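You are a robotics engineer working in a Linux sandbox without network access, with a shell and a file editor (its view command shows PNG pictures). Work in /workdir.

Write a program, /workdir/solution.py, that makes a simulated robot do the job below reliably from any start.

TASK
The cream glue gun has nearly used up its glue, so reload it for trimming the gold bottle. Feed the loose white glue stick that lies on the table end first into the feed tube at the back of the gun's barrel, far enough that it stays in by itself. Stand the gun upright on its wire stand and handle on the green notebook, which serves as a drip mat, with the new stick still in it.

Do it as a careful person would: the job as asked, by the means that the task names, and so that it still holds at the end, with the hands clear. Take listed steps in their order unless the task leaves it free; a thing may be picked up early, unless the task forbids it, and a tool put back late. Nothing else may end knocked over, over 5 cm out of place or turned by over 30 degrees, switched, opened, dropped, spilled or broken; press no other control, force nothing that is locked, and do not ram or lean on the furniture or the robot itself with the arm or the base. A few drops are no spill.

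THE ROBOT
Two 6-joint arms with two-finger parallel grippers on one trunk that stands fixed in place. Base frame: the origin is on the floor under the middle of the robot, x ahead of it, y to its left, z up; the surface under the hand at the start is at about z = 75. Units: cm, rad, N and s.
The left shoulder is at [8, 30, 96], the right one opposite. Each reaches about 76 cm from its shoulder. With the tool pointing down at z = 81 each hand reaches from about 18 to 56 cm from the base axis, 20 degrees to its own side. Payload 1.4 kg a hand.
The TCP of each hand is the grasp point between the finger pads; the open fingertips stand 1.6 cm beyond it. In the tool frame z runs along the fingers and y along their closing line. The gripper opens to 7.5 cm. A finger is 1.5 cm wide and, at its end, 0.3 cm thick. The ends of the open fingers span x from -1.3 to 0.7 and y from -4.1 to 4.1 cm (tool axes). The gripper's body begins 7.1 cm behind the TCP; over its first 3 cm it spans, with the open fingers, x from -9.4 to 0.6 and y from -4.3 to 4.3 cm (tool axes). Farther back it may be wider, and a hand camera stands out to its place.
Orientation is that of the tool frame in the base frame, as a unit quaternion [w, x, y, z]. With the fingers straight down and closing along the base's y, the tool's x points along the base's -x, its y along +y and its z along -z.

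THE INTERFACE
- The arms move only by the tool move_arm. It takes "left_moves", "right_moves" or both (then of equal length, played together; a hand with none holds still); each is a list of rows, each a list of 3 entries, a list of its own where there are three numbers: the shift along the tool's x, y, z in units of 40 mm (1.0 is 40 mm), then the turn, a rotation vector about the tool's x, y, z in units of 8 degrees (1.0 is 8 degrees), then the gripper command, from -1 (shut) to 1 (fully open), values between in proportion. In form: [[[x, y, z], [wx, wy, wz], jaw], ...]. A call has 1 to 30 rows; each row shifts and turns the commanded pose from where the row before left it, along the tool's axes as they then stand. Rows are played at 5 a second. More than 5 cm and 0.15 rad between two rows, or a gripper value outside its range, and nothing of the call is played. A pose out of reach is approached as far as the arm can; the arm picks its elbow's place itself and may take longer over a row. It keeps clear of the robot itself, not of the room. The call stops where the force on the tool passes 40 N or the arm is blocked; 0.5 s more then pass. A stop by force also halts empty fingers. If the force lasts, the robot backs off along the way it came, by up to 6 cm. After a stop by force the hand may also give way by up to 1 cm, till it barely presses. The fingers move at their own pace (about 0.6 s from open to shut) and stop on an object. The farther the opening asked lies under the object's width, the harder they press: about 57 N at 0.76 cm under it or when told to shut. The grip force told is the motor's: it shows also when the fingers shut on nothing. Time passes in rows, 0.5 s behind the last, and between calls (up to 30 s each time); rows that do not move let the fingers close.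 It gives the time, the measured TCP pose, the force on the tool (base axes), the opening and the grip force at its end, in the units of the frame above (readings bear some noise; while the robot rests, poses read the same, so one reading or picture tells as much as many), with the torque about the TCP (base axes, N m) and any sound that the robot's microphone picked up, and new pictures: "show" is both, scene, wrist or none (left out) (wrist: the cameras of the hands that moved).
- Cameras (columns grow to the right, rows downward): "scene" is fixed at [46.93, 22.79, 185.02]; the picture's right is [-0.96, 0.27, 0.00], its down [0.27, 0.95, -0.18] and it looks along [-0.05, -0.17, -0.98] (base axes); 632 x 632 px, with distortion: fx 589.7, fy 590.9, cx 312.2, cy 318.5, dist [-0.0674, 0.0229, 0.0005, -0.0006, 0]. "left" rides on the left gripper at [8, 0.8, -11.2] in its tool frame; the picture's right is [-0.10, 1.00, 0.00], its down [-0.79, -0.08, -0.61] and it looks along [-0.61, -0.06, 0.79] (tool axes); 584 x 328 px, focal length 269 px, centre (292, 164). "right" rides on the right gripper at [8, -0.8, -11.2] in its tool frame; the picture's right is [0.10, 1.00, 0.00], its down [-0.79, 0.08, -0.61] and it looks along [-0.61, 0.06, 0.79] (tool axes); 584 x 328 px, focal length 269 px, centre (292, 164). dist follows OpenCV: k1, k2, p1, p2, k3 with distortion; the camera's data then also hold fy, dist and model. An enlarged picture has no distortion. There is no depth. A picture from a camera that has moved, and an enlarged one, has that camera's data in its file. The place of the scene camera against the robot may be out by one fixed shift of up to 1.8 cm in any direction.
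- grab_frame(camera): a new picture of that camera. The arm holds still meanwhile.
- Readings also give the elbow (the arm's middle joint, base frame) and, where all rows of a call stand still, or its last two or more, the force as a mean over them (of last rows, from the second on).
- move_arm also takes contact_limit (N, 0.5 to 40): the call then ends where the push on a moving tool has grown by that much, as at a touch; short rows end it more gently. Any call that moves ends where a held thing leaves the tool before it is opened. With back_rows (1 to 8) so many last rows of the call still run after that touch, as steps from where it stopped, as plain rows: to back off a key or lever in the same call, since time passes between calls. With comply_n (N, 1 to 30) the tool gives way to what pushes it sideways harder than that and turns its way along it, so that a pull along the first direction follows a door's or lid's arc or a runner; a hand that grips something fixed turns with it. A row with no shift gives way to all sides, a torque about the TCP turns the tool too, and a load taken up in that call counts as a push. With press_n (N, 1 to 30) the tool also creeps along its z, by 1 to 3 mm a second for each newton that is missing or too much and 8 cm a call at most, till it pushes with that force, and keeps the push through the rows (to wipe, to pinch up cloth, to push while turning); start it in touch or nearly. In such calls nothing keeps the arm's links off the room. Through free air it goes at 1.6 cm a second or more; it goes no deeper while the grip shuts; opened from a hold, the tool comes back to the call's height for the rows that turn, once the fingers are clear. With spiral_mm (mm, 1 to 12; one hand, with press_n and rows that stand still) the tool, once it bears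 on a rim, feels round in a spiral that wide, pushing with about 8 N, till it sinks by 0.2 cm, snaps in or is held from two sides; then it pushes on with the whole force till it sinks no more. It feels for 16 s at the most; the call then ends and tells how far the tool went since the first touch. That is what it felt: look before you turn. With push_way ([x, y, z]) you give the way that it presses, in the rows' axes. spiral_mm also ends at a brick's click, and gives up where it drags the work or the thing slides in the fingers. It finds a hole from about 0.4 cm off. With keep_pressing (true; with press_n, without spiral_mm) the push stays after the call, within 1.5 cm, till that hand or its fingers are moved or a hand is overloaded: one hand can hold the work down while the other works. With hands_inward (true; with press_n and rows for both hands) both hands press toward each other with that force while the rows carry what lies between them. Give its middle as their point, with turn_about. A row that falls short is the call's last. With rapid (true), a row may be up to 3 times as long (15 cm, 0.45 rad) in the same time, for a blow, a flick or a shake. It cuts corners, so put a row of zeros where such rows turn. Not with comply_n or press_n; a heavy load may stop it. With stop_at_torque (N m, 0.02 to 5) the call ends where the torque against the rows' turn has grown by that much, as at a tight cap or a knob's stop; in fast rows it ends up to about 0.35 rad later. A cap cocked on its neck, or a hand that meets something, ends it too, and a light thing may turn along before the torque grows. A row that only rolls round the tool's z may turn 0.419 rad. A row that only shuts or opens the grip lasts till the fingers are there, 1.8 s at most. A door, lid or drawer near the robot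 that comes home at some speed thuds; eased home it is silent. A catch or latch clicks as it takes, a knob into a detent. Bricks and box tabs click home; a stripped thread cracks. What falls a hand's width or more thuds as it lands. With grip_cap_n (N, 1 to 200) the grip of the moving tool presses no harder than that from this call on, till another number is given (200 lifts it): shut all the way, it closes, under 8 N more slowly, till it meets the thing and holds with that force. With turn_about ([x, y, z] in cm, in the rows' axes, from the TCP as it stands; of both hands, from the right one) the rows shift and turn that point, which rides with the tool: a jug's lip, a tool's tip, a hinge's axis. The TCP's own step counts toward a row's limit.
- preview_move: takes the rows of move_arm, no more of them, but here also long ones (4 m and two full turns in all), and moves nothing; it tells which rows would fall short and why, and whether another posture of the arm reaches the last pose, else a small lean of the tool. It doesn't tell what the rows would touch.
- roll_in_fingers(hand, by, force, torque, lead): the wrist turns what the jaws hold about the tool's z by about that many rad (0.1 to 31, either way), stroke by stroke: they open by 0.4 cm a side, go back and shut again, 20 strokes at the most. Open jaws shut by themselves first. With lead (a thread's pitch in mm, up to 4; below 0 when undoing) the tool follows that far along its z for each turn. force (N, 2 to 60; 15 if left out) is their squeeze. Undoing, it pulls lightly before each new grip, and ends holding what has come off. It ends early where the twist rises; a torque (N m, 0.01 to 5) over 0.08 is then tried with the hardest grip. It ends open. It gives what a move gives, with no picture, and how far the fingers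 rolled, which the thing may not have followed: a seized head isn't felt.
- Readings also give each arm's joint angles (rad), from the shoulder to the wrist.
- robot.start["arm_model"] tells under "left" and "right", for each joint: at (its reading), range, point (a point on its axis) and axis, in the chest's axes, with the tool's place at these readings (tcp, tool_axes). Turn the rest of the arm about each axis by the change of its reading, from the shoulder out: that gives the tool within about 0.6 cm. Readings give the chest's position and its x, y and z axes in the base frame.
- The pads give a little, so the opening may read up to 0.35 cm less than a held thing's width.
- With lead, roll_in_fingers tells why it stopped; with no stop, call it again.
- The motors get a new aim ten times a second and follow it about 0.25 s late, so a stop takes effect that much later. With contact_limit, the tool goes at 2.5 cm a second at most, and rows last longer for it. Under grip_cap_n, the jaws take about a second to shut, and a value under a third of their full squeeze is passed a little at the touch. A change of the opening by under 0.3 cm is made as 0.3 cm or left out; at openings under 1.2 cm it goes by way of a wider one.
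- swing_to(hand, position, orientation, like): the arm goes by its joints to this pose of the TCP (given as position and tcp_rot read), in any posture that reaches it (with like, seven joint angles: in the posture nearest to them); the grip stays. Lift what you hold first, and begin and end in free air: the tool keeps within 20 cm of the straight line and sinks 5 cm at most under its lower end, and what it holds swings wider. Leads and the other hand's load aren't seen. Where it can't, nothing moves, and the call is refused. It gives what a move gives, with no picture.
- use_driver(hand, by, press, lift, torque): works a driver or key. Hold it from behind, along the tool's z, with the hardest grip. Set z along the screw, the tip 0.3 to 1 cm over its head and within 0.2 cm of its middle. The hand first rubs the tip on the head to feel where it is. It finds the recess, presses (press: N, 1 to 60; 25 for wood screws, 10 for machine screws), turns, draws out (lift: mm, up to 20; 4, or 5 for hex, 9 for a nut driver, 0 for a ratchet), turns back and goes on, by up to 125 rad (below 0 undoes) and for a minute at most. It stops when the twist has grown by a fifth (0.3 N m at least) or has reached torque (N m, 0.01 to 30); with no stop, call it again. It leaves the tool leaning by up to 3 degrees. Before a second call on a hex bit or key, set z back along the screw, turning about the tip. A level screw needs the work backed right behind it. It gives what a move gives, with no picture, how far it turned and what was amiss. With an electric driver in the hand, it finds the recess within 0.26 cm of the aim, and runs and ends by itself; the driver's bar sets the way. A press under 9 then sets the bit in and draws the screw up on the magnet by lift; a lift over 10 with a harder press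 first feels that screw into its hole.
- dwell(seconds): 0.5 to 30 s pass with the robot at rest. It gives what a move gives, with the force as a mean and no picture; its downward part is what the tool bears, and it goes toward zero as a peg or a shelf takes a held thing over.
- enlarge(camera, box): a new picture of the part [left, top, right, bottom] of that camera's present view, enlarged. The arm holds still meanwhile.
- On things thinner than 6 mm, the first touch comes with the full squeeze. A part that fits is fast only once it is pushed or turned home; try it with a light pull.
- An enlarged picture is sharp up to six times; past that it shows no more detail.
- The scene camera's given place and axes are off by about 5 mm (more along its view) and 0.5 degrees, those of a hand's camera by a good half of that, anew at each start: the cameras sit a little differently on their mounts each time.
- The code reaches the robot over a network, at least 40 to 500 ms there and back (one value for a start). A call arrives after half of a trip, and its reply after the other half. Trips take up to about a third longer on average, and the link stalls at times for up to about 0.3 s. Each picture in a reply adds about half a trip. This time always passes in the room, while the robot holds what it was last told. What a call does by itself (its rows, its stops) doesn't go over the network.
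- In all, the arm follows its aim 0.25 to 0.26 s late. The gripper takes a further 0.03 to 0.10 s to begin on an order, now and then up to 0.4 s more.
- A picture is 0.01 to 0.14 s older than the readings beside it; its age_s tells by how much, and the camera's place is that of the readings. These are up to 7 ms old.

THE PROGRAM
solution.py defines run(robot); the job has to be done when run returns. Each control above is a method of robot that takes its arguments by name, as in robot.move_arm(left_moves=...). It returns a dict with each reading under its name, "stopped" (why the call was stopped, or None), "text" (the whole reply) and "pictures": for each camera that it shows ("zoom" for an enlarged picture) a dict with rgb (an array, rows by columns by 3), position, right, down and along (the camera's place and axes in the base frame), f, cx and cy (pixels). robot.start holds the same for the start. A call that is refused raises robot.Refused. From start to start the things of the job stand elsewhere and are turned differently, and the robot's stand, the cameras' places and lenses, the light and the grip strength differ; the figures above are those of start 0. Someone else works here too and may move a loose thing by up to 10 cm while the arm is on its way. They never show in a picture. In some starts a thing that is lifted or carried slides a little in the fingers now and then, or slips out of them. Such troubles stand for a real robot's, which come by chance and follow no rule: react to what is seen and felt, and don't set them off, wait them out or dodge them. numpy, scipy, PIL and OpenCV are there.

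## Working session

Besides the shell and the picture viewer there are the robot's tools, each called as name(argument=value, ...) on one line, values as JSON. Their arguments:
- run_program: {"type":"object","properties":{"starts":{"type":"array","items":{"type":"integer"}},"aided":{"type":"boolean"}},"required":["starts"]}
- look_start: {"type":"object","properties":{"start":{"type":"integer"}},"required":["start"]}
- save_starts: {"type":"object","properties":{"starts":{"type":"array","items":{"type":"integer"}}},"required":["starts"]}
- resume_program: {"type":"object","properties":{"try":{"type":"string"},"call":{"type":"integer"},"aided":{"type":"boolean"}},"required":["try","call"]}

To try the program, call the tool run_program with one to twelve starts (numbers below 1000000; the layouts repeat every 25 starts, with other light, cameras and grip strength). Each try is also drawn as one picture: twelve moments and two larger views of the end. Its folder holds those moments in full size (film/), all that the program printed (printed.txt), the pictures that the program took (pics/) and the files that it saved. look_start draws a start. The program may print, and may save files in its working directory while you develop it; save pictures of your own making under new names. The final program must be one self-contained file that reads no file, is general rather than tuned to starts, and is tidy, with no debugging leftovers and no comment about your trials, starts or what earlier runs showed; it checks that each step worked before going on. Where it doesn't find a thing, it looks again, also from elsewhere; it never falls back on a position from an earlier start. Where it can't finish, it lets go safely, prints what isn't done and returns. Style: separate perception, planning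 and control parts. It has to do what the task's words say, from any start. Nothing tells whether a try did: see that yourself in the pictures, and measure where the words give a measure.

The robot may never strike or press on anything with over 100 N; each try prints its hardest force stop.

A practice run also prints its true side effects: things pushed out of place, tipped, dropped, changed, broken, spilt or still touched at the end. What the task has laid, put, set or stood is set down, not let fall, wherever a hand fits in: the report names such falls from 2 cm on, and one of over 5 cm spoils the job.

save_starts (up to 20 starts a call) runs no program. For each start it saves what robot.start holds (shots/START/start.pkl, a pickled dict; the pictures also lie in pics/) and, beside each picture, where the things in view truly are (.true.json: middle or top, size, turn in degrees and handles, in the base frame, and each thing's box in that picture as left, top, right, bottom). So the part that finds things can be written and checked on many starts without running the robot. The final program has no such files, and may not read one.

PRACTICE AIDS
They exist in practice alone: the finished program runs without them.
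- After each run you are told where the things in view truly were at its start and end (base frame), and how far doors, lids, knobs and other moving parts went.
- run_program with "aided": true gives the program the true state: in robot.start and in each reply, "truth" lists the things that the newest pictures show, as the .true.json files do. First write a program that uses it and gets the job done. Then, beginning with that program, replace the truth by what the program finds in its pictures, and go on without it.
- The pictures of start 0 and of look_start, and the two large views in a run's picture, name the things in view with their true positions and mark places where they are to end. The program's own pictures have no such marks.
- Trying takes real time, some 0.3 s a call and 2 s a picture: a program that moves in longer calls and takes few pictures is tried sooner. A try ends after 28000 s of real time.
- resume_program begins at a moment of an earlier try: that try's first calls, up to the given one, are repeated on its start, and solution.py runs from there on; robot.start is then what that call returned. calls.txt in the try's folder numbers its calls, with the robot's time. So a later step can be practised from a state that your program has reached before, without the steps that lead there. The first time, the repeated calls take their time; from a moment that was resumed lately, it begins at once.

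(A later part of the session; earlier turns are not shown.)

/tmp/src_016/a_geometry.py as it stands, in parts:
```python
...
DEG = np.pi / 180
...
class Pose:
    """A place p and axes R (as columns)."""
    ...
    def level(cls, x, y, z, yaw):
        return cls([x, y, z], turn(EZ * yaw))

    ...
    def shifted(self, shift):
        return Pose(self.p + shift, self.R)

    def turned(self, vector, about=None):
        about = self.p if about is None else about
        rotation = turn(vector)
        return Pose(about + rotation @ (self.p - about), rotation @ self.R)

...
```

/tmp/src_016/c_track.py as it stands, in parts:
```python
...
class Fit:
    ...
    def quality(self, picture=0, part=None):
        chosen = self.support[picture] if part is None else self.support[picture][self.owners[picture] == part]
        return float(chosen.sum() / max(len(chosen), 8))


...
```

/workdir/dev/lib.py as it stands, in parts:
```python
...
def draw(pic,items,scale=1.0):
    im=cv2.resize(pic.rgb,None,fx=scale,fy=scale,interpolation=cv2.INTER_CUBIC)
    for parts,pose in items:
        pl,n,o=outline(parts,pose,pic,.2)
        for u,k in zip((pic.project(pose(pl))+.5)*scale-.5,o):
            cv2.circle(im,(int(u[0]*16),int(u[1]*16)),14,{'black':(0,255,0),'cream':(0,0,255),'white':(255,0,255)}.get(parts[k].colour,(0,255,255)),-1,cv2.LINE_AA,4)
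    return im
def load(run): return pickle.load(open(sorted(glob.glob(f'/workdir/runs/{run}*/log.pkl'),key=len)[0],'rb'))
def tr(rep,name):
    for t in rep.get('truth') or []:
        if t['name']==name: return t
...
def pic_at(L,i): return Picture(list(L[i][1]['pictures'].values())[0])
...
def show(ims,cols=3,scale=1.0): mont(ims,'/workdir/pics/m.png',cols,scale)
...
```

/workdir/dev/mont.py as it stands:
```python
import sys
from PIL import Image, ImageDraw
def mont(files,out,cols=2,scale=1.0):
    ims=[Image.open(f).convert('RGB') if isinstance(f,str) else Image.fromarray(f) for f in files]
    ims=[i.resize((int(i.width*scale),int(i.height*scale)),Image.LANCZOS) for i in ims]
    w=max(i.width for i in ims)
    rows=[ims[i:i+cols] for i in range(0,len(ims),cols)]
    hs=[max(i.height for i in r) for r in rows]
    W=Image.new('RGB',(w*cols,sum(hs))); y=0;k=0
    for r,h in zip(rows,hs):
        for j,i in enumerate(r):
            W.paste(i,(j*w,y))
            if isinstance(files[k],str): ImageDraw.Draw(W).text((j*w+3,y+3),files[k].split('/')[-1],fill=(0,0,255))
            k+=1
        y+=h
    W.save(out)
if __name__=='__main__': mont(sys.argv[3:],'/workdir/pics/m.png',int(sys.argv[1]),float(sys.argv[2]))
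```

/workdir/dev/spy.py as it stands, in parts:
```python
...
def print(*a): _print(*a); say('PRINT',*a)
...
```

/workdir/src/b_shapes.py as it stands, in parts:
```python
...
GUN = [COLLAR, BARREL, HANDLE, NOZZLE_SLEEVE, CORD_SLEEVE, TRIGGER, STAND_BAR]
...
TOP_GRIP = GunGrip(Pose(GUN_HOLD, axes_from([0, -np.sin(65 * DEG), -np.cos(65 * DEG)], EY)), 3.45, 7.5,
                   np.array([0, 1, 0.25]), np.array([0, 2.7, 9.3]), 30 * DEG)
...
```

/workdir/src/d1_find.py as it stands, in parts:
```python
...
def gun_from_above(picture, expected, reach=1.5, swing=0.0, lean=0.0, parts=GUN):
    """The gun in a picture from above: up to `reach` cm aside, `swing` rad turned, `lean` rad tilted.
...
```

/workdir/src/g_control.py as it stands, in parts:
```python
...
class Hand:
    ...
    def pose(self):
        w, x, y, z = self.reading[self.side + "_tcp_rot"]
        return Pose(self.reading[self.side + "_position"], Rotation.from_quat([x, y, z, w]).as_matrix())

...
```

View /workdir/pics/m.png

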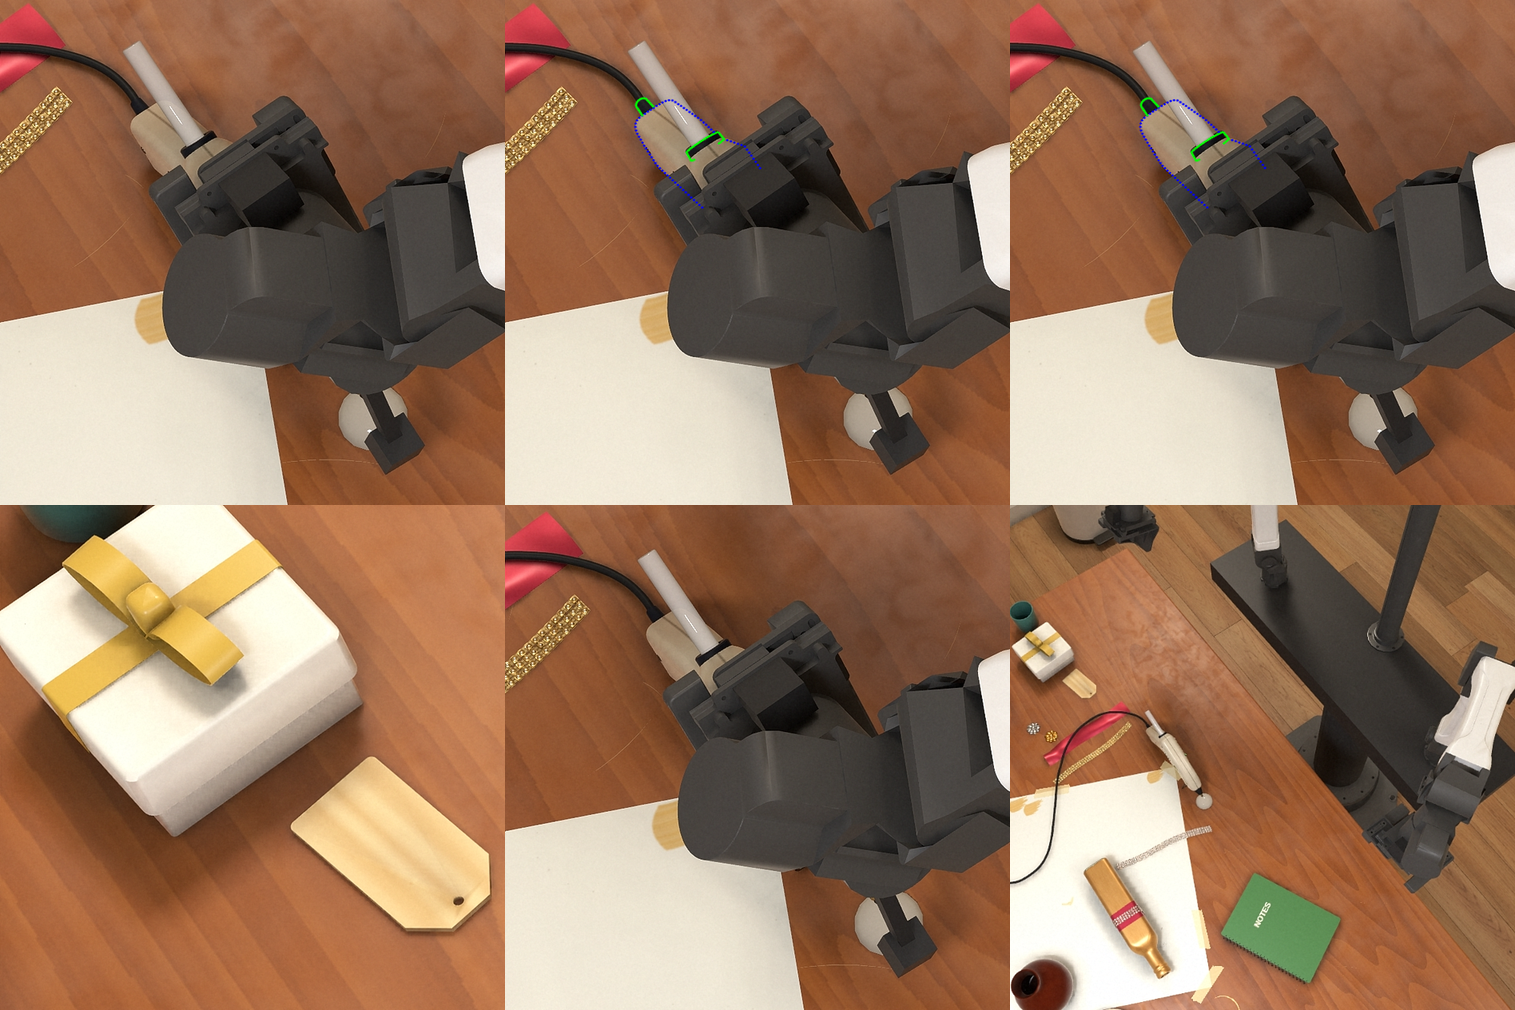

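```bash
cd /workdir/dev; cat > t1.py <<'E'
from lib import *
L=load('018_start51')
parts=GUN+[TOP_GRIP.hand]
ims=[]
rng=np.random.default_rng(0)
for i in (71,98,100):
  pic=pic_at(L,i)
  out=[]
  for k in range(6):
    g0=Pose.level(50.89,-7.15-2.33,75,0).shifted(rng.normal(0,.3,3)).turned(rng.normal(0,1.5,3)*DEG,np.array([51,-5,84.]))
    f=gun_from_above(pic,g0,4.0,8*DEG,12.1*DEG,parts); out.append(f)
    print(i,round(f.quality(),2),f.pose.p,round(f.pose.tilt/DEG),[round(f.quality(part=k),2) for k in range(5)],[int((f.owners[0]==k).sum()) for k in range(5)])
  f=max(out,key=Fit.quality); ims.append(draw(pic,[(parts,f.pose)]))
show(ims,3,.8)
E
time python3 t1.py; grep -h held_gun ../runs/016_*/log.txt | cut -c1-150 | head -60
```

```text
71 0.53 [50.97 -9.31 75.2 ] 1 [0.7, 0.09, 0.42, 0.0, 0.79] [23, 8, 39, 0, 14]
71 0.7 [52.08 -6.3  73.96] 16 [0.49, 0.0, 0.71, 0.0, 0.12] [4, 0, 7, 0, 4]
71 0.72 [48.48 -5.65 73.73] 18 [0.23, 0.0, 0.02, 0.0, 0.47] [3, 0, 1, 0, 4]
71 0.65 [52.03 -6.2  74.17] 16 [0.49, 0.0, 0.69, 0.0, 0.12] [5, 0, 7, 0, 4]
71 0.53 [50.92 -9.51 74.79] 1 [0.71, 0.09, 0.42, 0.0, 0.78] [23, 8, 39, 0, 14]
71 0.52 [50.95 -9.43 74.97] 1 [0.7, 0.09, 0.42, 0.0, 0.76] [23, 8, 39, 0, 14]
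98 0.58 [50.95 -9.33 75.23] 1 [0.68, 0.25, 0.55, 0.0, 0.7] [23, 8, 39, 0, 14]
98 0.64 [47.3  -5.92 74.41] 24 [0.67, 0.0, 0.48, 0.0, 0.7] [8, 0, 8, 0, 7]
98 0.58 [50.95 -9.39 75.1 ] 1 [0.66, 0.22, 0.55, 0.0, 0.73] [23, 8, 39, 0, 14]
98 0.57 [50.94 -9.37 75.13] 1 [0.67, 0.22, 0.55, 0.0, 0.67] [23, 8, 39, 0, 15]
98 0.68 [48.78 -6.75 74.73] 18 [0.84, 0.0, 0.24, 0.0, 0.7] [8, 0, 7, 0, 6]
98 0.58 [51.86 -6.37 74.36] 17 [0.71, 0.0, 0.76, 0.0, 0.12] [8, 0, 8, 0, 6]
100 0.65 [50.33 -9.5  76.34] 13 [0.59, 0.84, 0.81, 0.0, 0.78] [34, 11, 51, 0, 18]
100 0.65 [50.25 -9.72 75.83] 13 [0.67, 0.78, 0.78, 0.0, 0.79] [35, 11, 52, 0, 18]
100 0.76 [49.36 -5.29 74.14] 21 [0.0, 0.0, 0.0, 0.76, 0.0] [0, 0, 0, 22, 0]
100 0.66 [50.22 -9.81 75.65] 13 [0.64, 0.83, 0.8, 0.0, 0.79] [34, 11, 51, 0, 18]
100 0.67 [50.17 -9.92 75.39] 13 [0.56, 0.74, 0.84, 0.0, 0.81] [34, 11, 50, 0, 18]
100 0.65 [50.29 -9.62 76.05] 13 [0.67, 0.77, 0.77, 0.0, 0.79] [35, 11, 52, 0, 18]
[21] held_gun 0.83 [56.19 -7.79 81.4 ] 0.98 0.98 [-0.98  0.03] ([57.0, -7.3, 81.4], 0.0, 0)
[24] held_gun 0.84 [56.05 -7.84 81.42] 0.74 0.66 [ 0.66 -0.02] ([56.8, -7.3, 81.4], 0.0, 1)
[80] held_gun 0.64 [56.01 -7.6  81.45] 1.63 0.25 [ 0.24 -0.07] ([56.8, -7.1, 81.4], 1.0, 1)
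[90] held_gun 0.8 [53.18 33.68 90.32] 131.96 3.37 [-0.59  3.31] ([53.7, 34.0, 91.2], 132.0, 3)
[92] held_gun 0.83 [54.12 34.58 86.1 ] 136.08 0.19 [-0.04  0.19] ([54.6, 34.9, 87.0], 136.0, 0)
[102] held_gun 0.8 [54.81 34.19 82.93] 135.81 1.87 [-0.99 -1.59] ([55.3, 34.8, 82.9], 136.0, 2)
[18] held_gun 0.8 [53.29 -8.96 81.42] 0.13 0.57 [ 0.28 -0.5 ] ([52.0, -7.3, 81.4], 0.0, 0)
[21] held_gun 0.79 [53.15 -9.04 81.42] 1.87 0.42 [-0.33 -0.26] ([51.9, -7.3, 81.4], 2.0, 1)
[124] held_gun 0.66 [53.   -9.26 81.48] 1.29 0.83 [-0.35 -0.75] ([51.7, -7.7, 81.4], 1.0, 1)
[133] held_gun 0.75 [55.78 36.17 90.43] 54.13 3.39 [-2.86  1.82] ([54.4, 37.0, 90.6], 54.0, 4)
[135] held_gun 0.76 [56.65 36.34 86.13] 54.11 1.3 [-1.2   0.49] ([55.3, 37.2, 86.3], 53.0, 1)
[145] held_gun 0.68 [57.15 36.22 82.84] 52.2 0.9 [ 0.75 -0.51] ([55.8, 37.1, 82.8], 52.0, 2)
[19] held_gun 0.69 [52.18 -7.86 81.42] -0.43 0.69 [ 0.43 -0.54] ([52.0, -7.3, 81.4], 0.0, 0)
[22] held_gun 0.78 [51.97 -7.86 81.46] 1.54 1.07 [ 0.96 -0.46] ([51.8, -7.3, 81.4], 2.0, 1)
[71] held_gun 0.7 [51.84 -7.8  81.5 ] 1.01 0.83 [ 0.64 -0.53] ([51.7, -7.2, 81.4], 1.0, 0)
[81] held_gun 0.73 [42.62 25.31 89.51] 84.62 15.49 [ 0.57 15.29] ([43.0, 25.8, 88.6], 84.0, 15)
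[83] held_gun 0.66 [46.01 26.72 86.06] 86.02 0.8 [0.72 0.36] ([46.5, 27.2, 84.9], 86.0, 1)
[90] held_gun 0.7 [47.31 26.94 83.1 ] 86.46 3.73 [-0.21 -3.73] ([47.4, 27.3, 83.1], 86.0, 4)
[92] held_gun 0.71 [47.73 26.99 82.72] 86.69 0.54 [-0.51  0.19] ([47.9, 27.4, 82.7], 86.0, 0)
[99] held_gun 0.63 [44.62 26.3  88.89] 85.87 5.22 [-0.15  5.21] ([44.8, 26.7, 88.7], 86.0, 5)
[101] held_gun 0.72 [46.35 26.67 86.26] 87.2 0.64 [-0.04  0.64] ([46.5, 27.0, 86.1], 87.0, 1)
[110] held_gun 0.68 [47.04 26.73 83.11] 87.44 3.67 [ 0.   -3.67] ([47.2, 27.1, 83.1], 87.0, 4)
[112] held_gun 0.69 [47.5  26.7  82.71] 87.39 0.32 [-0.09  0.3 ] ([47.6, 27.1, 82.7], 87.0, 1)
[19] held_gun 0.71 [52.83 -8.3  81.42] -0.53 0.78 [ 0.6  -0.49] ([52.0, -7.3, 81.4], 0.0, 0)
[22] held_gun 0.75 [52.91 -8.27 81.44] -1.01 0.43 [ 0.35 -0.25] ([52.1, -7.3, 81.4], -1.0, 0)
[81] held_gun 0.66 [53.06 -8.27 81.47] -1.55 0.52 [ 0.41 -0.31] ([52.2, -7.3, 81.4], -1.0, 0)
[90] held_gun 0.62 [46.74 23.8  90.81] 30.74 2.72 [-1.93  1.91] ([46.0, 24.1, 91.2], 31.0, 3)
[92] held_gun 0.61 [47.87 23.64 85.98] 29.9 0.23 [-0.1  -0.21] ([47.1, 24.0, 86.4], 31.0, 1)
[102] held_gun 0.63 [48.44 23.38 82.89] 28.96 1.07 [ 1.06 -0.15] ([47.8, 23.9, 82.7], 30.0, 1)
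[18] held_gun 0.69 [62.7  -7.62 81.4 ] -0.64 0.7 [0.7  0.03] ([62.0, -7.3, 81.4], 0.0, 0)
[21] held_gun 0.81 [62.88 -7.6  81.42] 5.23 3.12 [-3.11  0.28] ([62.1, -7.2, 81.5], 6.0, 4)
[23] held_gun 0.75 [62.52 -7.59 81.42] 5.2 0.08 [-0.07 -0.04] ([61.8, -7.2, 81.4], 6.0, 1)
[74] held_gun 0.65 [62.43 -7.49 81.47] 5.48 0.09 [0.07 0.05] ([61.7, -7.2, 81.4], 6.0, 1)
[18] held_gun 0.71 [52.39 -8.59 81.42] 0.08 0.66 [ 0.22 -0.62] ([52.0, -7.3, 81.4], 0.0, 0)
[21] held_gun 0.7 [52.59 -8.6  81.45] -2.31 0.6 [ 0.52 -0.31] ([52.2, -7.3, 81.4], -2.0, 0)
[75] held_gun 0.61 [52.44 -8.72 81.46] -3.08 0.49 [ 0.29 -0.39] ([52.0, -7.4, 81.4], -2.0, 0)
[84] held_gun 0.82 [40.7  22.57 90.83] 125.61 4.75 [-0.22  4.74] ([40.4, 23.6, 91.1], 125.0, 5)
[86] held_gun 0.75 [42.97 23.65 86.1 ] 129.06 0.56 [-0.24  0.5 ] ([42.6, 24.7, 86.4], 129.0, 1)
[96] held_gun 0.76 [43.37 24.02 82.9 ] 129.93 0.59 [-0.57  0.12] ([43.1, 25.2, 82.7], 130.0, 0)
[21] held_gun 0.82 [62.65 -6.79 81.4 ] 0.06 0.12 [0.12 0.  ] ([62.0, -7.3, 81.4], 0.0, 0)
[24] held_gun 0.76 [62.27 -6.89 81.41] 12.3 5.3 [-5.28  0.4 ] ([61.6, -7.4, 81.5], 13.0, 6)
[26] held_gun 0.8 [61.64 -6.95 81.43] 12.95 0.91 [-0.91  0.05] ([61.0, -7.4, 81.4], 13.0, 1)
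[80] held_gun 0.67 [61.57 -6.8  81.52] 13.24 0.8 [-0.79  0.08] ([60.9, -7.3, 81.4], 13.0, 1)
[90] held_gun 0.62 [60.56 32.13 89.97] 61.29 3.22 [-2.24  2.32] ([59.8, 31.0, 90.2], 62.0, 4)
[92] held_gun 0.65 [61.86 32.43 86.15] 62.94 0.34 [-0.31  0.15] ([61.0, 31.2, 86.4], 64.0, 1)
[101] held_gun 0.67 [62.44 31.89 82.92] 62.82 1.29 [ 1.   -0.81] ([61.6, 30.9, 82.8], 64.0, 1)
[21] held_gun 0.84 [57.98 -6.82 81.41] -0.27 0.52 [ 0.43 -0.3 ] ([57.0, -7.3, 81.4], 0.0, 0)
[24] held_gun 0.86 [58.01 -6.82 81.42] -0.26 0.24 [ 0.05 -0.23] ([57.0, -7.3, 81.4], 0.0, 0)
[82] held_gun 0.68 [58.04 -6.84 81.47] -0.45 0.28 [ 0.14 -0.24] ([57.0, -7.3, 81.4], 0.0, 0)
[91] held_gun 0.65 [48.05 31.25 89.78] 101.18 5.63 [2.72 4.92] ([47.0, 30.4, 89.7], 102.0, 6)
[95] held_gun 0.61 [49.85 32.03 86.42] 103.91 0.29 [-0.12 -0.27] ([48.7, 31.2, 86.3], 105.0, 0)
[105] held_gun 0.6 [51.07 32.11 83.13] 104.33 3.16 [-0.98 -3.  ] ([50.0, 31.2, 83.1], 105.0, 3)
[107] held_gun 0.6 [51.49 32.12 82.78] 104.26 0.25 [-0.14 -0.21] ([50.4, 31.3, 82.7], 105.0, 1)
[18] held_gun 0.73 [57.66 -7.6  81.41] -0.74 0.95 [ 0.95 -0.13] ([57.0, -7.3, 81.4], 0.0, 0)
[21] held_gun 0.75 [57.7  -7.62 81.43] -0.65 0.53 [ 0.52 -0.1 ] ([57.0, -7.3, 81.4], 0.0, 0)
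[72] held_gun 0.65 [57.71 -7.54 81.44] -0.15 0.78 [ 0.77 -0.11] ([57.1, -7.2, 81.4], 1.0, 0)
[82] held_gun 0.6 [56.64 23.64 90.97] 25.21 3.45 [-2.99  1.71] ([56.0, 23.8, 91.1], 26.0, 4)
[86] held_gun 0.61 [57.74 23.57 86.03] 24.21 0.27 [0.05 0.26] ([57.1, 23.7, 86.1], 25.0, 1)
[96] held_gun 0.62 [58.15 23.37 82.81] 24.61 1.06 [ 0.99 -0.38] ([57.5, 23.5, 82.8], 25.0, 1)
[19] held_gun 0.81 [62.59 -7.62 81.4 ] 0.11 0.32 [-0.31  0.1 ] ([62.0, -7.3, 81.4], 0.0, 0)
real	1m40.663s
user	1m30.794s
sys	0m9.930s
```

View /workdir/pics/m.png

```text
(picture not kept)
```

```bash
cd /workdir; nproc; for s in 55; do echo == $s; grep -v "gauge" runs/018_start$s/log.txt | cut -c1-170 | head -75; done
```

```text
2
== 55
[5] gun_at 0.58 0.99
[7] stick_at scene 0.84 [ 45.59 -25.8   75.55] 0.18
[7] rod 0.56 0.94 [0. 0.]
[12] gun_ahead 0.51 [-1.2   0.35  0.15] [1.47 3.43 1.1 ]
[15] gun_ahead 0.58 [0.15 0.23 0.33] [-1.7   0.87  0.83]
[21] held_gun 0.57 [52.61 -7.33 81.41] -0.62 0.64 [ 0.58 -0.26] ([52.0, -7.3, 81.4], 0.0, 0)
[23] gripped 3.56
[24] held_gun 0.64 [52.61 -7.29 81.44] -0.64 0.72 [ 0.71 -0.13] ([52.0, -7.3, 81.4], 0.0, 0)
[26] stick_at scene 0.84 [ 45.59 -25.79  75.55] 0.18
[26] rod 0.56 0.94 [0. 0.]
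[30] stick_at right 0.21 [ 42.97 -25.9   75.56] -0.71
[30] pick failed
[34] stick_at scene 1.0 [ 42.49 -32.85  75.55] 175.59
[34] rod 0.35 1.0 [0. 0.]
[38] stick_at right 0.99 [ 42.01 -32.54  76.11] 172.75
[38] rod 0.33 1.0 [0. 0.]
[41] stick_at right 0.99 [ 41.97 -32.71  76.11] 172.72
[41] rod 0.32 1.0 [0. 0.]
[44] stick_at right 0.98 [ 42.08 -32.87  76.09] 172.78
[44] rod 0.18 1.0 [0. 0.]
[44] down 0.01 -0.28 0.25
[50] FAULT measure
[51] TEXT heard: thud, thud
[55] PRINT Trouble: the glue stick is not in the fingers.
[66] gun_at 0.68 0.99
[68] stick_at scene 1.0 [ 50.65 -19.4   75.55] 16.38
[68] rod 0.32 1.0 [0. 0.]
[72] gun_ahead 0.48 [-1.21  0.32  0.23] [1.26 3.29 1.06]
[75] gun_ahead 0.53 [-0.23 -0.39 -0.3 ] [ 1.7   0.48 -0.87]
[78] held_gun 0.6 [52.55 -7.26 81.41] -1.44 0.61 [ 0.51 -0.33] ([51.9, -7.2, 81.4], -1.0, 0)
[80] gripped 3.52
[81] held_gun 0.7 [52.6  -7.29 81.4 ] -3.35 2.18 [2.18 0.06] ([52.0, -7.3, 81.4], -3.0, 1)
[83] stick_at scene 0.98 [ 50.66 -19.4   75.55] 16.39
[83] rod 0.32 1.0 [0. 0.]
[87] stick_at right 0.95 [ 50.1  -19.45  76.14] 13.48
[87] rod 0.39 1.0 [0. 0.]
[90] stick_at right 0.95 [ 50.16 -19.71  76.23] 13.32
[90] rod 0.34 1.0 [0. 0.]
[94] stick_at right 0.94 [ 50.23 -19.64  76.16] 13.57
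[94] rod 0.32 1.0 [0. 0.]
[94] down -0.11 0.12 1.24
[102] tip [-2.66 -1.67  1.67] [ 3.99 -0.22  4.42] [ 0.9  -0.01  0.44]
[106] tip [-0.4  -1.19 -0.48] 0.77
[109] tip [ 0.06 -0.69  0.1 ] 0.2
[110] dab [-0.    0.06 -0.09]
[113] entered? [0.   0.21 0.02] 0.18
[114] push 4.0 0.07 0.27 true 0.17 [-0.03  0.27  0.06]
[115] push 6.0 0.13 0.4 true 0.4 [-0.09  0.48  0.05]
[116] push 8.0 0.17 0.57 true 0.53 [-0.17  0.73  0.04]
[117] push 10.0 0.27 0.84 true 0.89 [-0.26  1.08  0.11]
[118] push 12.0 0.76 1.6 true 1.65 [-0.68  1.92  0.3 ]
[119] push 12.21 0.52 2.12 true 2.17 [-0.51  2.45  0.19]
[120] STOPPED stopped in row 5 (right hand): the held thing left the tool; the commanded pose is now the measured one
[122] push 13.61 5.57 7.69 true 2.7 [-5.66  8.08  0.97]
[128] held_gun 0.56 [53.9  -6.98 81.51] -2.04 4.33 [4.31 0.41] ([53.3, -7.0, 81.5], -2.0, 4)
[129] stick_depth 1.0 2.85 2.72
[138] PRINT Trouble: the glue stick is not in the fingers.
[149] gun_at 0.18 0.0
[150] gun_at 0.13 0.21
[154] gun_at 0.18 0.0
[155] gun_at 0.13 0.21
[159] gun_at 0.18 0.0
[160] gun_at 0.11 0.0
[163] gun_at 0.15 0.24
[164] gun_at 0.11 0.08
[167] gun_at 0.13 0.0
[168] gun_at 0.14 0.01
[171] gun_at 0.1 0.0
[172] gun_at 0.19 0.16
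[176] gun_at 0.18 0.01
[177] gun_at 0.15 0.0
[180] gun_at 0.17 0.35
[181] gun_at 0.13 0.29
[184] gun_at 0.22 0.07
[185] gun_at 0.15 0.04
```

```bash
cd /workdir; for s in 53; do echo == $s; grep -v "gauge\|dab\|push\|lower\|rod" runs/018_start$s/log.txt | cut -c1-170 | head -90; done
```

```text
== 53
[5] gun_at 0.56 0.97
[7] stick_at scene 0.82 [ 45.73 -26.81  75.55] -0.13
[7] FAULT take
[12] gun_ahead 0.47 [-0.96 -0.33  0.17] [-1.47  1.95  1.  ]
[14] gun_ahead 0.5 [ 0.08 -0.31  0.11] [0.5  0.86 0.38]
[17] held_gun 0.6 [52.87 -7.11 81.41] -0.95 0.69 [ 0.65 -0.23] ([52.0, -7.3, 81.4], 0.0, 0)
[19] gripped 3.56
[20] held_gun 0.66 [53.07 -7.06 81.4 ] -1.48 0.22 [0.11 0.19] ([52.2, -7.3, 81.4], -1.0, 1)
[24] PRINT Trouble: the glue gun has slipped out of the fingers.
[32] gun_at 0.45 0.57
[33] righting False [-0.6 -4.5  3.5] [0.88 0.13 0.46] [ 40.81 -10.91  77.2 ] 50.0 93.0
[37] gun_ahead 0.45 [0.   0.41 0.95] [ 2.48 -3.25 -0.12]
[39] gun_ahead 0.37 [-0.2  -0.23 -0.05] [-0.91  0.92 -0.32]
[43] held_gun 0.45 [63.95 -5.44 76.92] -14.47 91.1 [-57.27  -1.19] ([63.1, -5.5, 76.9], -12.0, 92)
[45] gripped 4.12
[46] held_gun 0.44 [64.   -5.47 76.95] -13.62 91.43 [-57.26  -1.41] ([63.1, -5.5, 76.9], -11.0, 92)
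[48] held_gun 0.43 [63.91 -5.48 77.27] -14.15 92.65 [-57.21  -1.59] ([63.2, -5.5, 76.9], -11.0, 92)
[49] lifted 4.12 4.12 ([61.9, -6.5, 81.4], -12.0, 96)
[53] held_gun 0.56 [43.72 -5.55 85.45] 50.18 101.44 [-56.12   2.14] ([43.3, -5.9, 84.2], 51.0, 97)
[57] held_gun 0.58 [42.45 -3.74 81.98] 48.14 84.6 [-51.59 -24.33] ([42.7, -4.4, 78.8], 50.0, 88)
[61] held_gun 0.49 [44.23 -4.22 80.71] 49.36 97.8 [-55.45  12.13] ([44.6, -4.9, 77.4], 50.0, 98)
[65] held_gun 0.48 [42.69 -4.63 80.03] 49.85 93.38 [-56.93   5.49] ([42.9, -5.3, 77.0], 50.0, 93)
[74] held_gun 0.5 [43.83 -5.06 76.44] 51.5 88.75 [-56.84   7.1 ] ([42.9, -5.4, 77.1], 51.0, 89)
[76] held_gun 0.49 [43.81 -4.91 76.52] 52.36 88.64 [-56.8    7.43] ([42.9, -5.2, 77.1], 52.0, 89)
[78] held_gun 0.56 [43.53 -4.29 77.99] 53.56 92.67 [-51.52 -24.93] ([42.8, -4.7, 77.4], 54.0, 92)
[80] held_gun 0.46 [46.3  -4.9  77.53] 55.53 96.96 [-55.85  10.76] ([45.6, -5.3, 77.2], 56.0, 95)
[88] gun_at 0.47 0.78
[89] righting True [-0.6   8.33  7.19] [ 0.98 -0.15  0.09] [ 40.81 -10.91  77.2 ] 50.0 93.0
[93] gun_ahead 0.43 [-0.76 -0.23  0.84] [0.54 2.71 3.13]
[96] gun_ahead 0.4 [-0.15 -0.13 -0.05] [-0.59 -0.38 -0.21]
[101] held_gun 0.48 [46.54 -5.04 76.5 ] 51.77 85.74 [-57.05   3.23] ([45.5, -5.2, 76.8], 52.0, 91)
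[103] gripped 4.62
[104] held_gun 0.42 [46.1  -4.76 76.76] 48.76 92.69 [-57.04   4.65] ([45.3, -5.0, 76.8], 48.0, 92)
[105] lifted 4.62 4.62 ([44.9, -4.6, 83.3], 49.0, 91)
[106] STOPPED stopped in row 1 (left hand): the held thing left the tool; the commanded pose is now the measured one
[106] PRINT Trouble: the glue gun has slipped out of the fingers.
[113] gun_at 0.49 0.81
[114] righting True [-0.6   8.33  7.19] [ 0.98 -0.15  0.09] [ 40.81 -10.91  77.2 ] 50.0 93.0
[117] gun_ahead 0.47 [-0.62 -0.21  0.88] [1.94 2.3  3.16]
[120] gun_ahead 0.44 [-0.22 -0.16 -0.1 ] [ 0.09 -0.59 -0.43]
[123] held_gun 0.53 [45.33 -3.69 76.34] 37.39 82.63 [-56.71   3.61] ([44.2, -3.8, 76.8], 38.0, 92)
[123] PRINT Trouble: the glue gun is not where it was.
[130] gun_at 0.49 0.81
[131] righting True [-0.6   8.33  7.19] [ 0.98 -0.15  0.09] [ 40.81 -10.91  77.2 ] 50.0 93.0
[135] gun_ahead 0.48 [-0.65 -0.19  0.87] [2.06 2.15 3.07]
[138] gun_ahead 0.44 [-0.14 -0.14 -0.06] [ 0.01 -0.54 -0.12]
[141] held_gun 0.55 [45.36 -3.71 76.29] 37.37 81.34 [-56.54   3.41] ([44.2, -3.8, 76.8], 38.0, 92)
[141] PRINT Trouble: the glue gun is not where it was.
[148] gun_at 0.5 0.82
[149] righting True [-0.6   8.33  7.19] [ 0.98 -0.15  0.09] [ 40.81 -10.91  77.2 ] 50.0 93.0
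[153] gun_ahead 0.49 [-0.6  -0.15  0.86] [1.92 2.14 3.14]
[156] gun_ahead 0.44 [-0.19 -0.18 -0.06] [ 0.06 -0.41 -0.28]
[160] held_gun 0.54 [45.35 -3.73 76.32] 37.23 81.35 [-56.58   2.73] ([44.2, -3.8, 76.8], 38.0, 92)
[160] PRINT Trouble: the glue gun is not where it was.
[167] gun_at 0.5 0.82
[168] righting True [-0.6   8.33  7.19] [ 0.98 -0.15  0.09] [ 40.81 -10.91  77.2 ] 50.0 93.0
[171] gun_ahead 0.47 [-0.66 -0.22  0.93] [1.97 2.33 3.09]
[174] gun_ahead 0.44 [-0.14 -0.11 -0.09] [ 0.22 -0.74 -0.15]
[179] held_gun 0.54 [45.36 -3.71 76.3 ] 37.34 81.3 [-56.54   3.23] ([44.2, -3.8, 76.8], 38.0, 92)
[179] PRINT Trouble: the glue gun is not where it was.
[186] gun_at 0.49 0.81
[187] righting True [-0.6   8.33  7.19] [ 0.98 -0.15  0.09] [ 40.81 -10.91  77.2 ] 50.0 93.0
[191] gun_ahead 0.48 [-0.6  -0.17  0.95] [1.95 2.24 3.18]
[194] gun_ahead 0.44 [-0.2  -0.16 -0.12] [ 0.13 -0.47 -0.31]
[198] held_gun 0.54 [45.34 -3.74 76.32] 37.16 80.94 [-56.53   2.33] ([44.2, -3.8, 76.8], 38.0, 92)
[198] PRINT Trouble: the glue gun is not where it was.
[205] gun_at 0.49 0.8
[206] righting True [-0.6   8.33  7.19] [ 0.98 -0.15  0.09] [ 40.81 -10.91  77.2 ] 50.0 93.0
[209] gun_ahead 0.47 [-0.59 -0.15  0.92] [2.19 2.24 3.16]
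[212] gun_ahead 0.44 [-0.22 -0.23 -0.11] [-0.24 -0.54 -0.31]
[215] held_gun 0.49 [45.31 -3.71 76.34] 37.26 81.73 [-56.63   2.8 ] ([44.2, -3.8, 76.8], 38.0, 92)
[215] PRINT Trouble: the glue gun is not where it was.
[222] gun_at 0.5 0.82
[223] righting True [-0.6   8.33  7.19] [ 0.98 -0.15  0.09] [ 40.81 -10.91  77.2 ] 50.0 93.0
[227] gun_ahead 0.47 [-0.65 -0.21  0.86] [1.93 2.04 3.05]
[230] gun_ahead 0.44 [-0.16 -0.14 -0.04] [ 0.12 -0.35 -0.18]
[233] held_gun 0.53 [45.37 -3.72 76.29] 37.35 81.08 [-56.5    3.33] ([44.2, -3.8, 76.8], 38.0, 92)
[233] PRINT Trouble: the glue gun is not where it was.
[240] gun_at 0.5 0.81
[241] righting True [-0.6   8.33  7.19] [ 0.98 -0.15  0.09] [ 40.81 -10.91  77.2 ] 50.0 93.0
[245] gun_ahead 0.48 [-0.66 -0.22  0.86] [1.94 2.26 3.11]
[248] gun_ahead 0.44 [-0.15 -0.13 -0.03] [ 0.14 -0.42 -0.17]
[251] held_gun 0.54 [45.36 -3.71 76.29] 37.36 81.19 [-56.52   3.36] ([44.2, -3.8, 76.8], 38.0, 92)
[251] PRINT Trouble: the glue gun is not where it was.
[258] gun_at 0.5 0.81
[259] righting True [-0.6   8.33  7.19] [ 0.98 -0.15  0.09] [ 40.81 -10.91  77.2 ] 50.0 93.0
[263] gun_ahead 0.48 [-0.62 -0.23  0.89] [1.96 2.19 3.08]
[266] gun_ahead 0.43 [-0.17 -0.14 -0.09] [ 0.18 -0.44 -0.28]
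[270] held_gun 0.5 [45.25 -3.69 76.42] 37.16 83.05 [-56.83   2.25] ([44.2, -3.8, 76.8], 38.0, 92)
[272] gripped 4.65
```

```bash
cd /workdir/dev; cat > t1.py <<'E'
from lib import *
L=load('018_start55')
for i in range(112,150):
    n,r=L[i]
    s=tr(r,'glue stick'); g=tr(r,'glue gun')
    if 'right_position' in r: print(i,n,round(r['time_s'],1),np.array(r['right_position']),r['right_finger_gap'],r['right_grip_force'],np.array(r['right_wrist_force']),'L',np.array(r['left_position']),r['left_finger_gap'],s and s['centre'],g and (g['centre'],g['tilt']))
print(L[120][1]['text'][:600])
print([ (i,L[i][0]) for i in range(120,152) if L[i][1].get('pictures')])
show([pic_at(L,i).rgb for i in (111,112,121,122,128,148)],3,.8)
E
python3 t1.py
```

```text
114 move_arm: 162.2 [ 49.58 -13.59  90.18] 0.79 54.9 [-0.9 -2.9  2.9] L [51.3  -5.07 84.15] 3.5 [51.3, -13.7, 89.5] ([52.0, -7.3, 81.4], 1)
115 move_arm: 164.0 [ 49.56 -13.42  90.08] 0.79 54.8 [-1.6 -6.4  3. ] L [51.28 -5.11 84.17] 3.5 [51.3, -13.5, 89.4] ([52.0, -7.3, 81.4], 1)
116 move_arm: 165.8 [ 49.49 -13.21  89.94] 0.79 54.9 [-4.1 -6.8  4.1] L [51.26 -5.12 84.19] 3.5 [51.3, -13.4, 89.3] ([52.0, -7.3, 81.4], 1)
117 move_arm: 167.6 [ 49.44 -12.89  89.82] 0.79 55.2 [-1.1 -9.8  3.4] L [51.25 -5.15 84.21] 3.5 [51.3, -13.1, 89.1] ([52.0, -7.3, 81.4], 1)
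118 move_arm: 169.3 [ 49.16 -12.1   89.58] 0.75 55.5 [-2.5 -9.   6.2] L [51.2  -5.21 84.18] 3.5 [51.1, -12.3, 88.9] ([52.0, -7.2, 81.4], 1)
119 move_arm: 170.9 [ 49.29 -11.68  89.22] 0.73 55.0 [ -3.1 -11.3   5.6] L [51.2  -5.2  84.18] 3.5 [51.3, -11.9, 88.6] ([52.0, -7.2, 81.4], 1)
120 move_arm: 173.2 [45.62 -6.57 87.11] 0.0 42.0 [-0.4 -0.1 -0.6] L [49.89 -7.06 84.21] 3.5 [49.9, -13.7, 88.1] ([50.4, -9.4, 81.5], 2)
123 move_arm: 177.6 [47.91 -5.15 85.59] 0.0 42.5 [-5.4 -2.6  2.8] L [51.35 -5.7  84.23] 3.5 [51.6, -12.2, 88.2] ([52.1, -7.9, 81.5], 2)
124 move_arm: 179.8 [48.93 -4.63 85.32] 0.0 42.0 [-6.4 -3.2  2.9] L [52.19 -5.01 84.19] 3.5 [52.5, -11.5, 88.2] ([53.0, -7.2, 81.5], 3)
125 move_arm: 181.4 [48.53 -5.07 84.2 ] 2.97 0.1 [-3.8 -0.9  0.9] L [52.47 -4.72 84.17] 3.5 [52.9, -11.2, 88.2] ([53.3, -6.9, 81.5], 3)
126 move_arm: 183.0 [46.97 -5.88 87.42] 2.99 0.0 [ 5.2  2.7 -2.6] L [52.45 -4.74 84.17] 3.5 [52.8, -11.2, 88.2] ([53.3, -6.9, 81.5], 4)
127 move_arm: 184.6 [ 43.74 -12.42  93.64] 2.99 0.0 [ 4.8  2.1 -2.6] L [52.42 -4.77 84.17] 3.5 [52.8, -11.3, 88.2] ([53.3, -7.0, 81.5], 4)
130 move_arm: 192.7 [ 46.02 -13.82  91.79] 2.99 0.0 [-3.8  0.8  2.8] L [52.41 -4.81 84.19] 3.5 [52.7, -11.3, 88.2] ([53.2, -7.0, 81.5], 4)
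131 move_arm: 193.9 [ 46.36 -13.72  91.81] 2.99 0.0 [-0.6  0.8 -0.8] L [52.4  -4.81 84.19] 3.5 [52.7, -11.3, 88.2] ([53.2, -7.0, 81.5], 4)
132 move_arm: 195.2 [ 49.39 -12.99  89.77] 2.99 0.2 [-3.7 -1.7  1. ] L [52.39 -4.82 84.19] 3.5 [52.7, -11.3, 88.2] ([53.2, -7.0, 81.5], 4)
133 move_arm: 196.2 [ 49.67 -12.89  89.71] 2.99 0.0 [-3.5 -0.2  1.4] L [52.39 -4.83 84.19] 3.5 [52.7, -11.3, 88.2] ([53.2, -7.0, 81.5], 4)
136 move_arm: 198.5 [ 50.46 -13.14  90.15] 2.99 0.0 [-0.9 -0.1  3.3] L [52.38 -4.84 84.19] 3.5 [52.7, -11.3, 88.2] ([53.2, -7.0, 81.5], 4)
137 move_arm: 199.6 [ 50.33 -13.18  89.7 ] 2.99 0.0 [0.6 0.1 1.6] L [52.38 -4.84 84.19] 3.5 [52.7, -11.3, 88.2] ([53.2, -7.0, 81.5], 4)
138 move_arm: 201.2 [ 50.35 -13.24  89.66] 0.0 42.5 [-1.8 -0.8  1.6] L [52.37 -4.84 84.19] 3.5 [52.7, -11.3, 88.2] ([53.2, -7.0, 81.5], 4)
139 move_arm: 202.8 [ 50.35 -13.2   89.67] 2.99 0.0 [-0.2 -0.8  2.3] L [52.37 -4.85 84.19] 3.5 [52.7, -11.3, 88.2] ([53.2, -7.0, 81.5], 4)
140 move_arm: 204.1 [ 50.32 -13.3   94.98] 2.99 0.0 [ 1.2  0.6 -3.6] L [52.36 -4.85 84.19] 3.5 [52.7, -11.4, 88.2] ([53.2, -7.0, 81.5], 4)
141 move_arm: 207.9 [ 32.09 -43.87 104.63] 2.99 0.1 [ 0.  -0.2  0. ] L [52.34 -4.87 84.19] 3.5 [52.7, -11.4, 88.2] ([53.2, -7.1, 81.5], 4)
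142 move_arm: 209.5 [ 32.09 -43.87 104.63] 2.99 0.1 [-0.8  1.2 -1.4] L [52.37 -4.83 84.15] 3.5 [52.7, -11.4, 88.2] ([53.2, -7.1, 81.5], 4)
143 move_arm: 210.9 [ 32.1  -43.87 104.63] 2.99 0.1 [-1.   1.5 -0.9] L [52.35 -4.77 84.09] 4.09 [53.0, -11.3, 88.1] ([53.3, -7.0, 81.5], 2)
144 move_arm: 212.5 [ 32.1  -43.87 104.64] 2.99 0.0 [-1.5  1.3 -1. ] L [52.32 -4.77 84.05] 7.5 [53.3, -11.3, 88.1] ([53.5, -7.0, 81.4], 1)
145 move_arm: 215.1 [ 32.1  -43.88 104.64] 2.99 0.1 [-1.1  0.9 -1.1] L [50.99 -2.16 91.21] 7.5 [53.3, -11.3, 88.1] ([53.5, -7.0, 81.4], 1)
146 move_arm: 216.2 [ 32.1  -43.88 104.64] 2.99 0.1 [-1.2  1.4 -1.1] L [51.18 -2.07 95.86] 7.5 [53.3, -11.3, 88.1] ([53.5, -7.0, 81.4], 1)
147 move_arm: 221.2 [ 32.1  -43.89 104.65] 2.99 0.0 [-0.1  1.8 -0.8] L [ 32.12  43.9  104.03] 7.5 [53.3, -11.3, 88.1] ([53.5, -7.0, 81.4], 1)
time_s: 173.2
left_position: [49.89, -7.06, 84.21]
left_tcp_rot: [0.372, 0.611, 0.579, -0.39]
left_wrist_force: [1.0, -1.9, -0.2]
left_wrist_torque: [0.18, 0.06, 0.04]
left_finger_gap: 3.5
left_grip_force: 55.4
left_joint angles: [0.49, 0.92, 0.0, 1.36, 0.117, 0.607, -0.731]
left_elbow: [26.31, 19.2, 111.98]
right_position: [45.62, -6.57, 87.11]
right_tcp_rot: [0.258, 0.387, 0.811, 0.355]
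right_wrist_force: [-0.4, -0.1, -0.6]
right_wrist_torque: [-0.01, -0.02, -0.01]
right_finger_gap: 0.0
right_grip_force: 42.0
right_joint angles: [0.419, 0.326, 0.0, 2.307, -0.4, 1.51, 1.34]
right_elbow: [15.5
[(121, 'enlarge:scene'), (122, 'enlarge:right'), (128, 'enlarge:scene'), (129, 'enlarge:scene'), (134, 'enlarge:scene'), (135, 'enlarge:right'), (148, 'grab_frame:scene'), (149, 'enlarge:scene'), (150, 'enlarge:scene')]Traceback (most recent call last):
  File "/workdir/dev/t1.py", line 9, in <module>
    show([pic_at(L,i).rgb for i in (111,112,121,122,128,148)],3,.8)
          ~~~~~~^^^^^
  File "/workdir/dev/lib.py", line 21, in pic_at
    def pic_at(L,i): return Picture(list(L[i][1]['pictures'].values())[0])
                                    ~~~~~~~~~~~~~~~~~~~~~~~~~~~~~~~~~~^^^
IndexError: list index out of range
```

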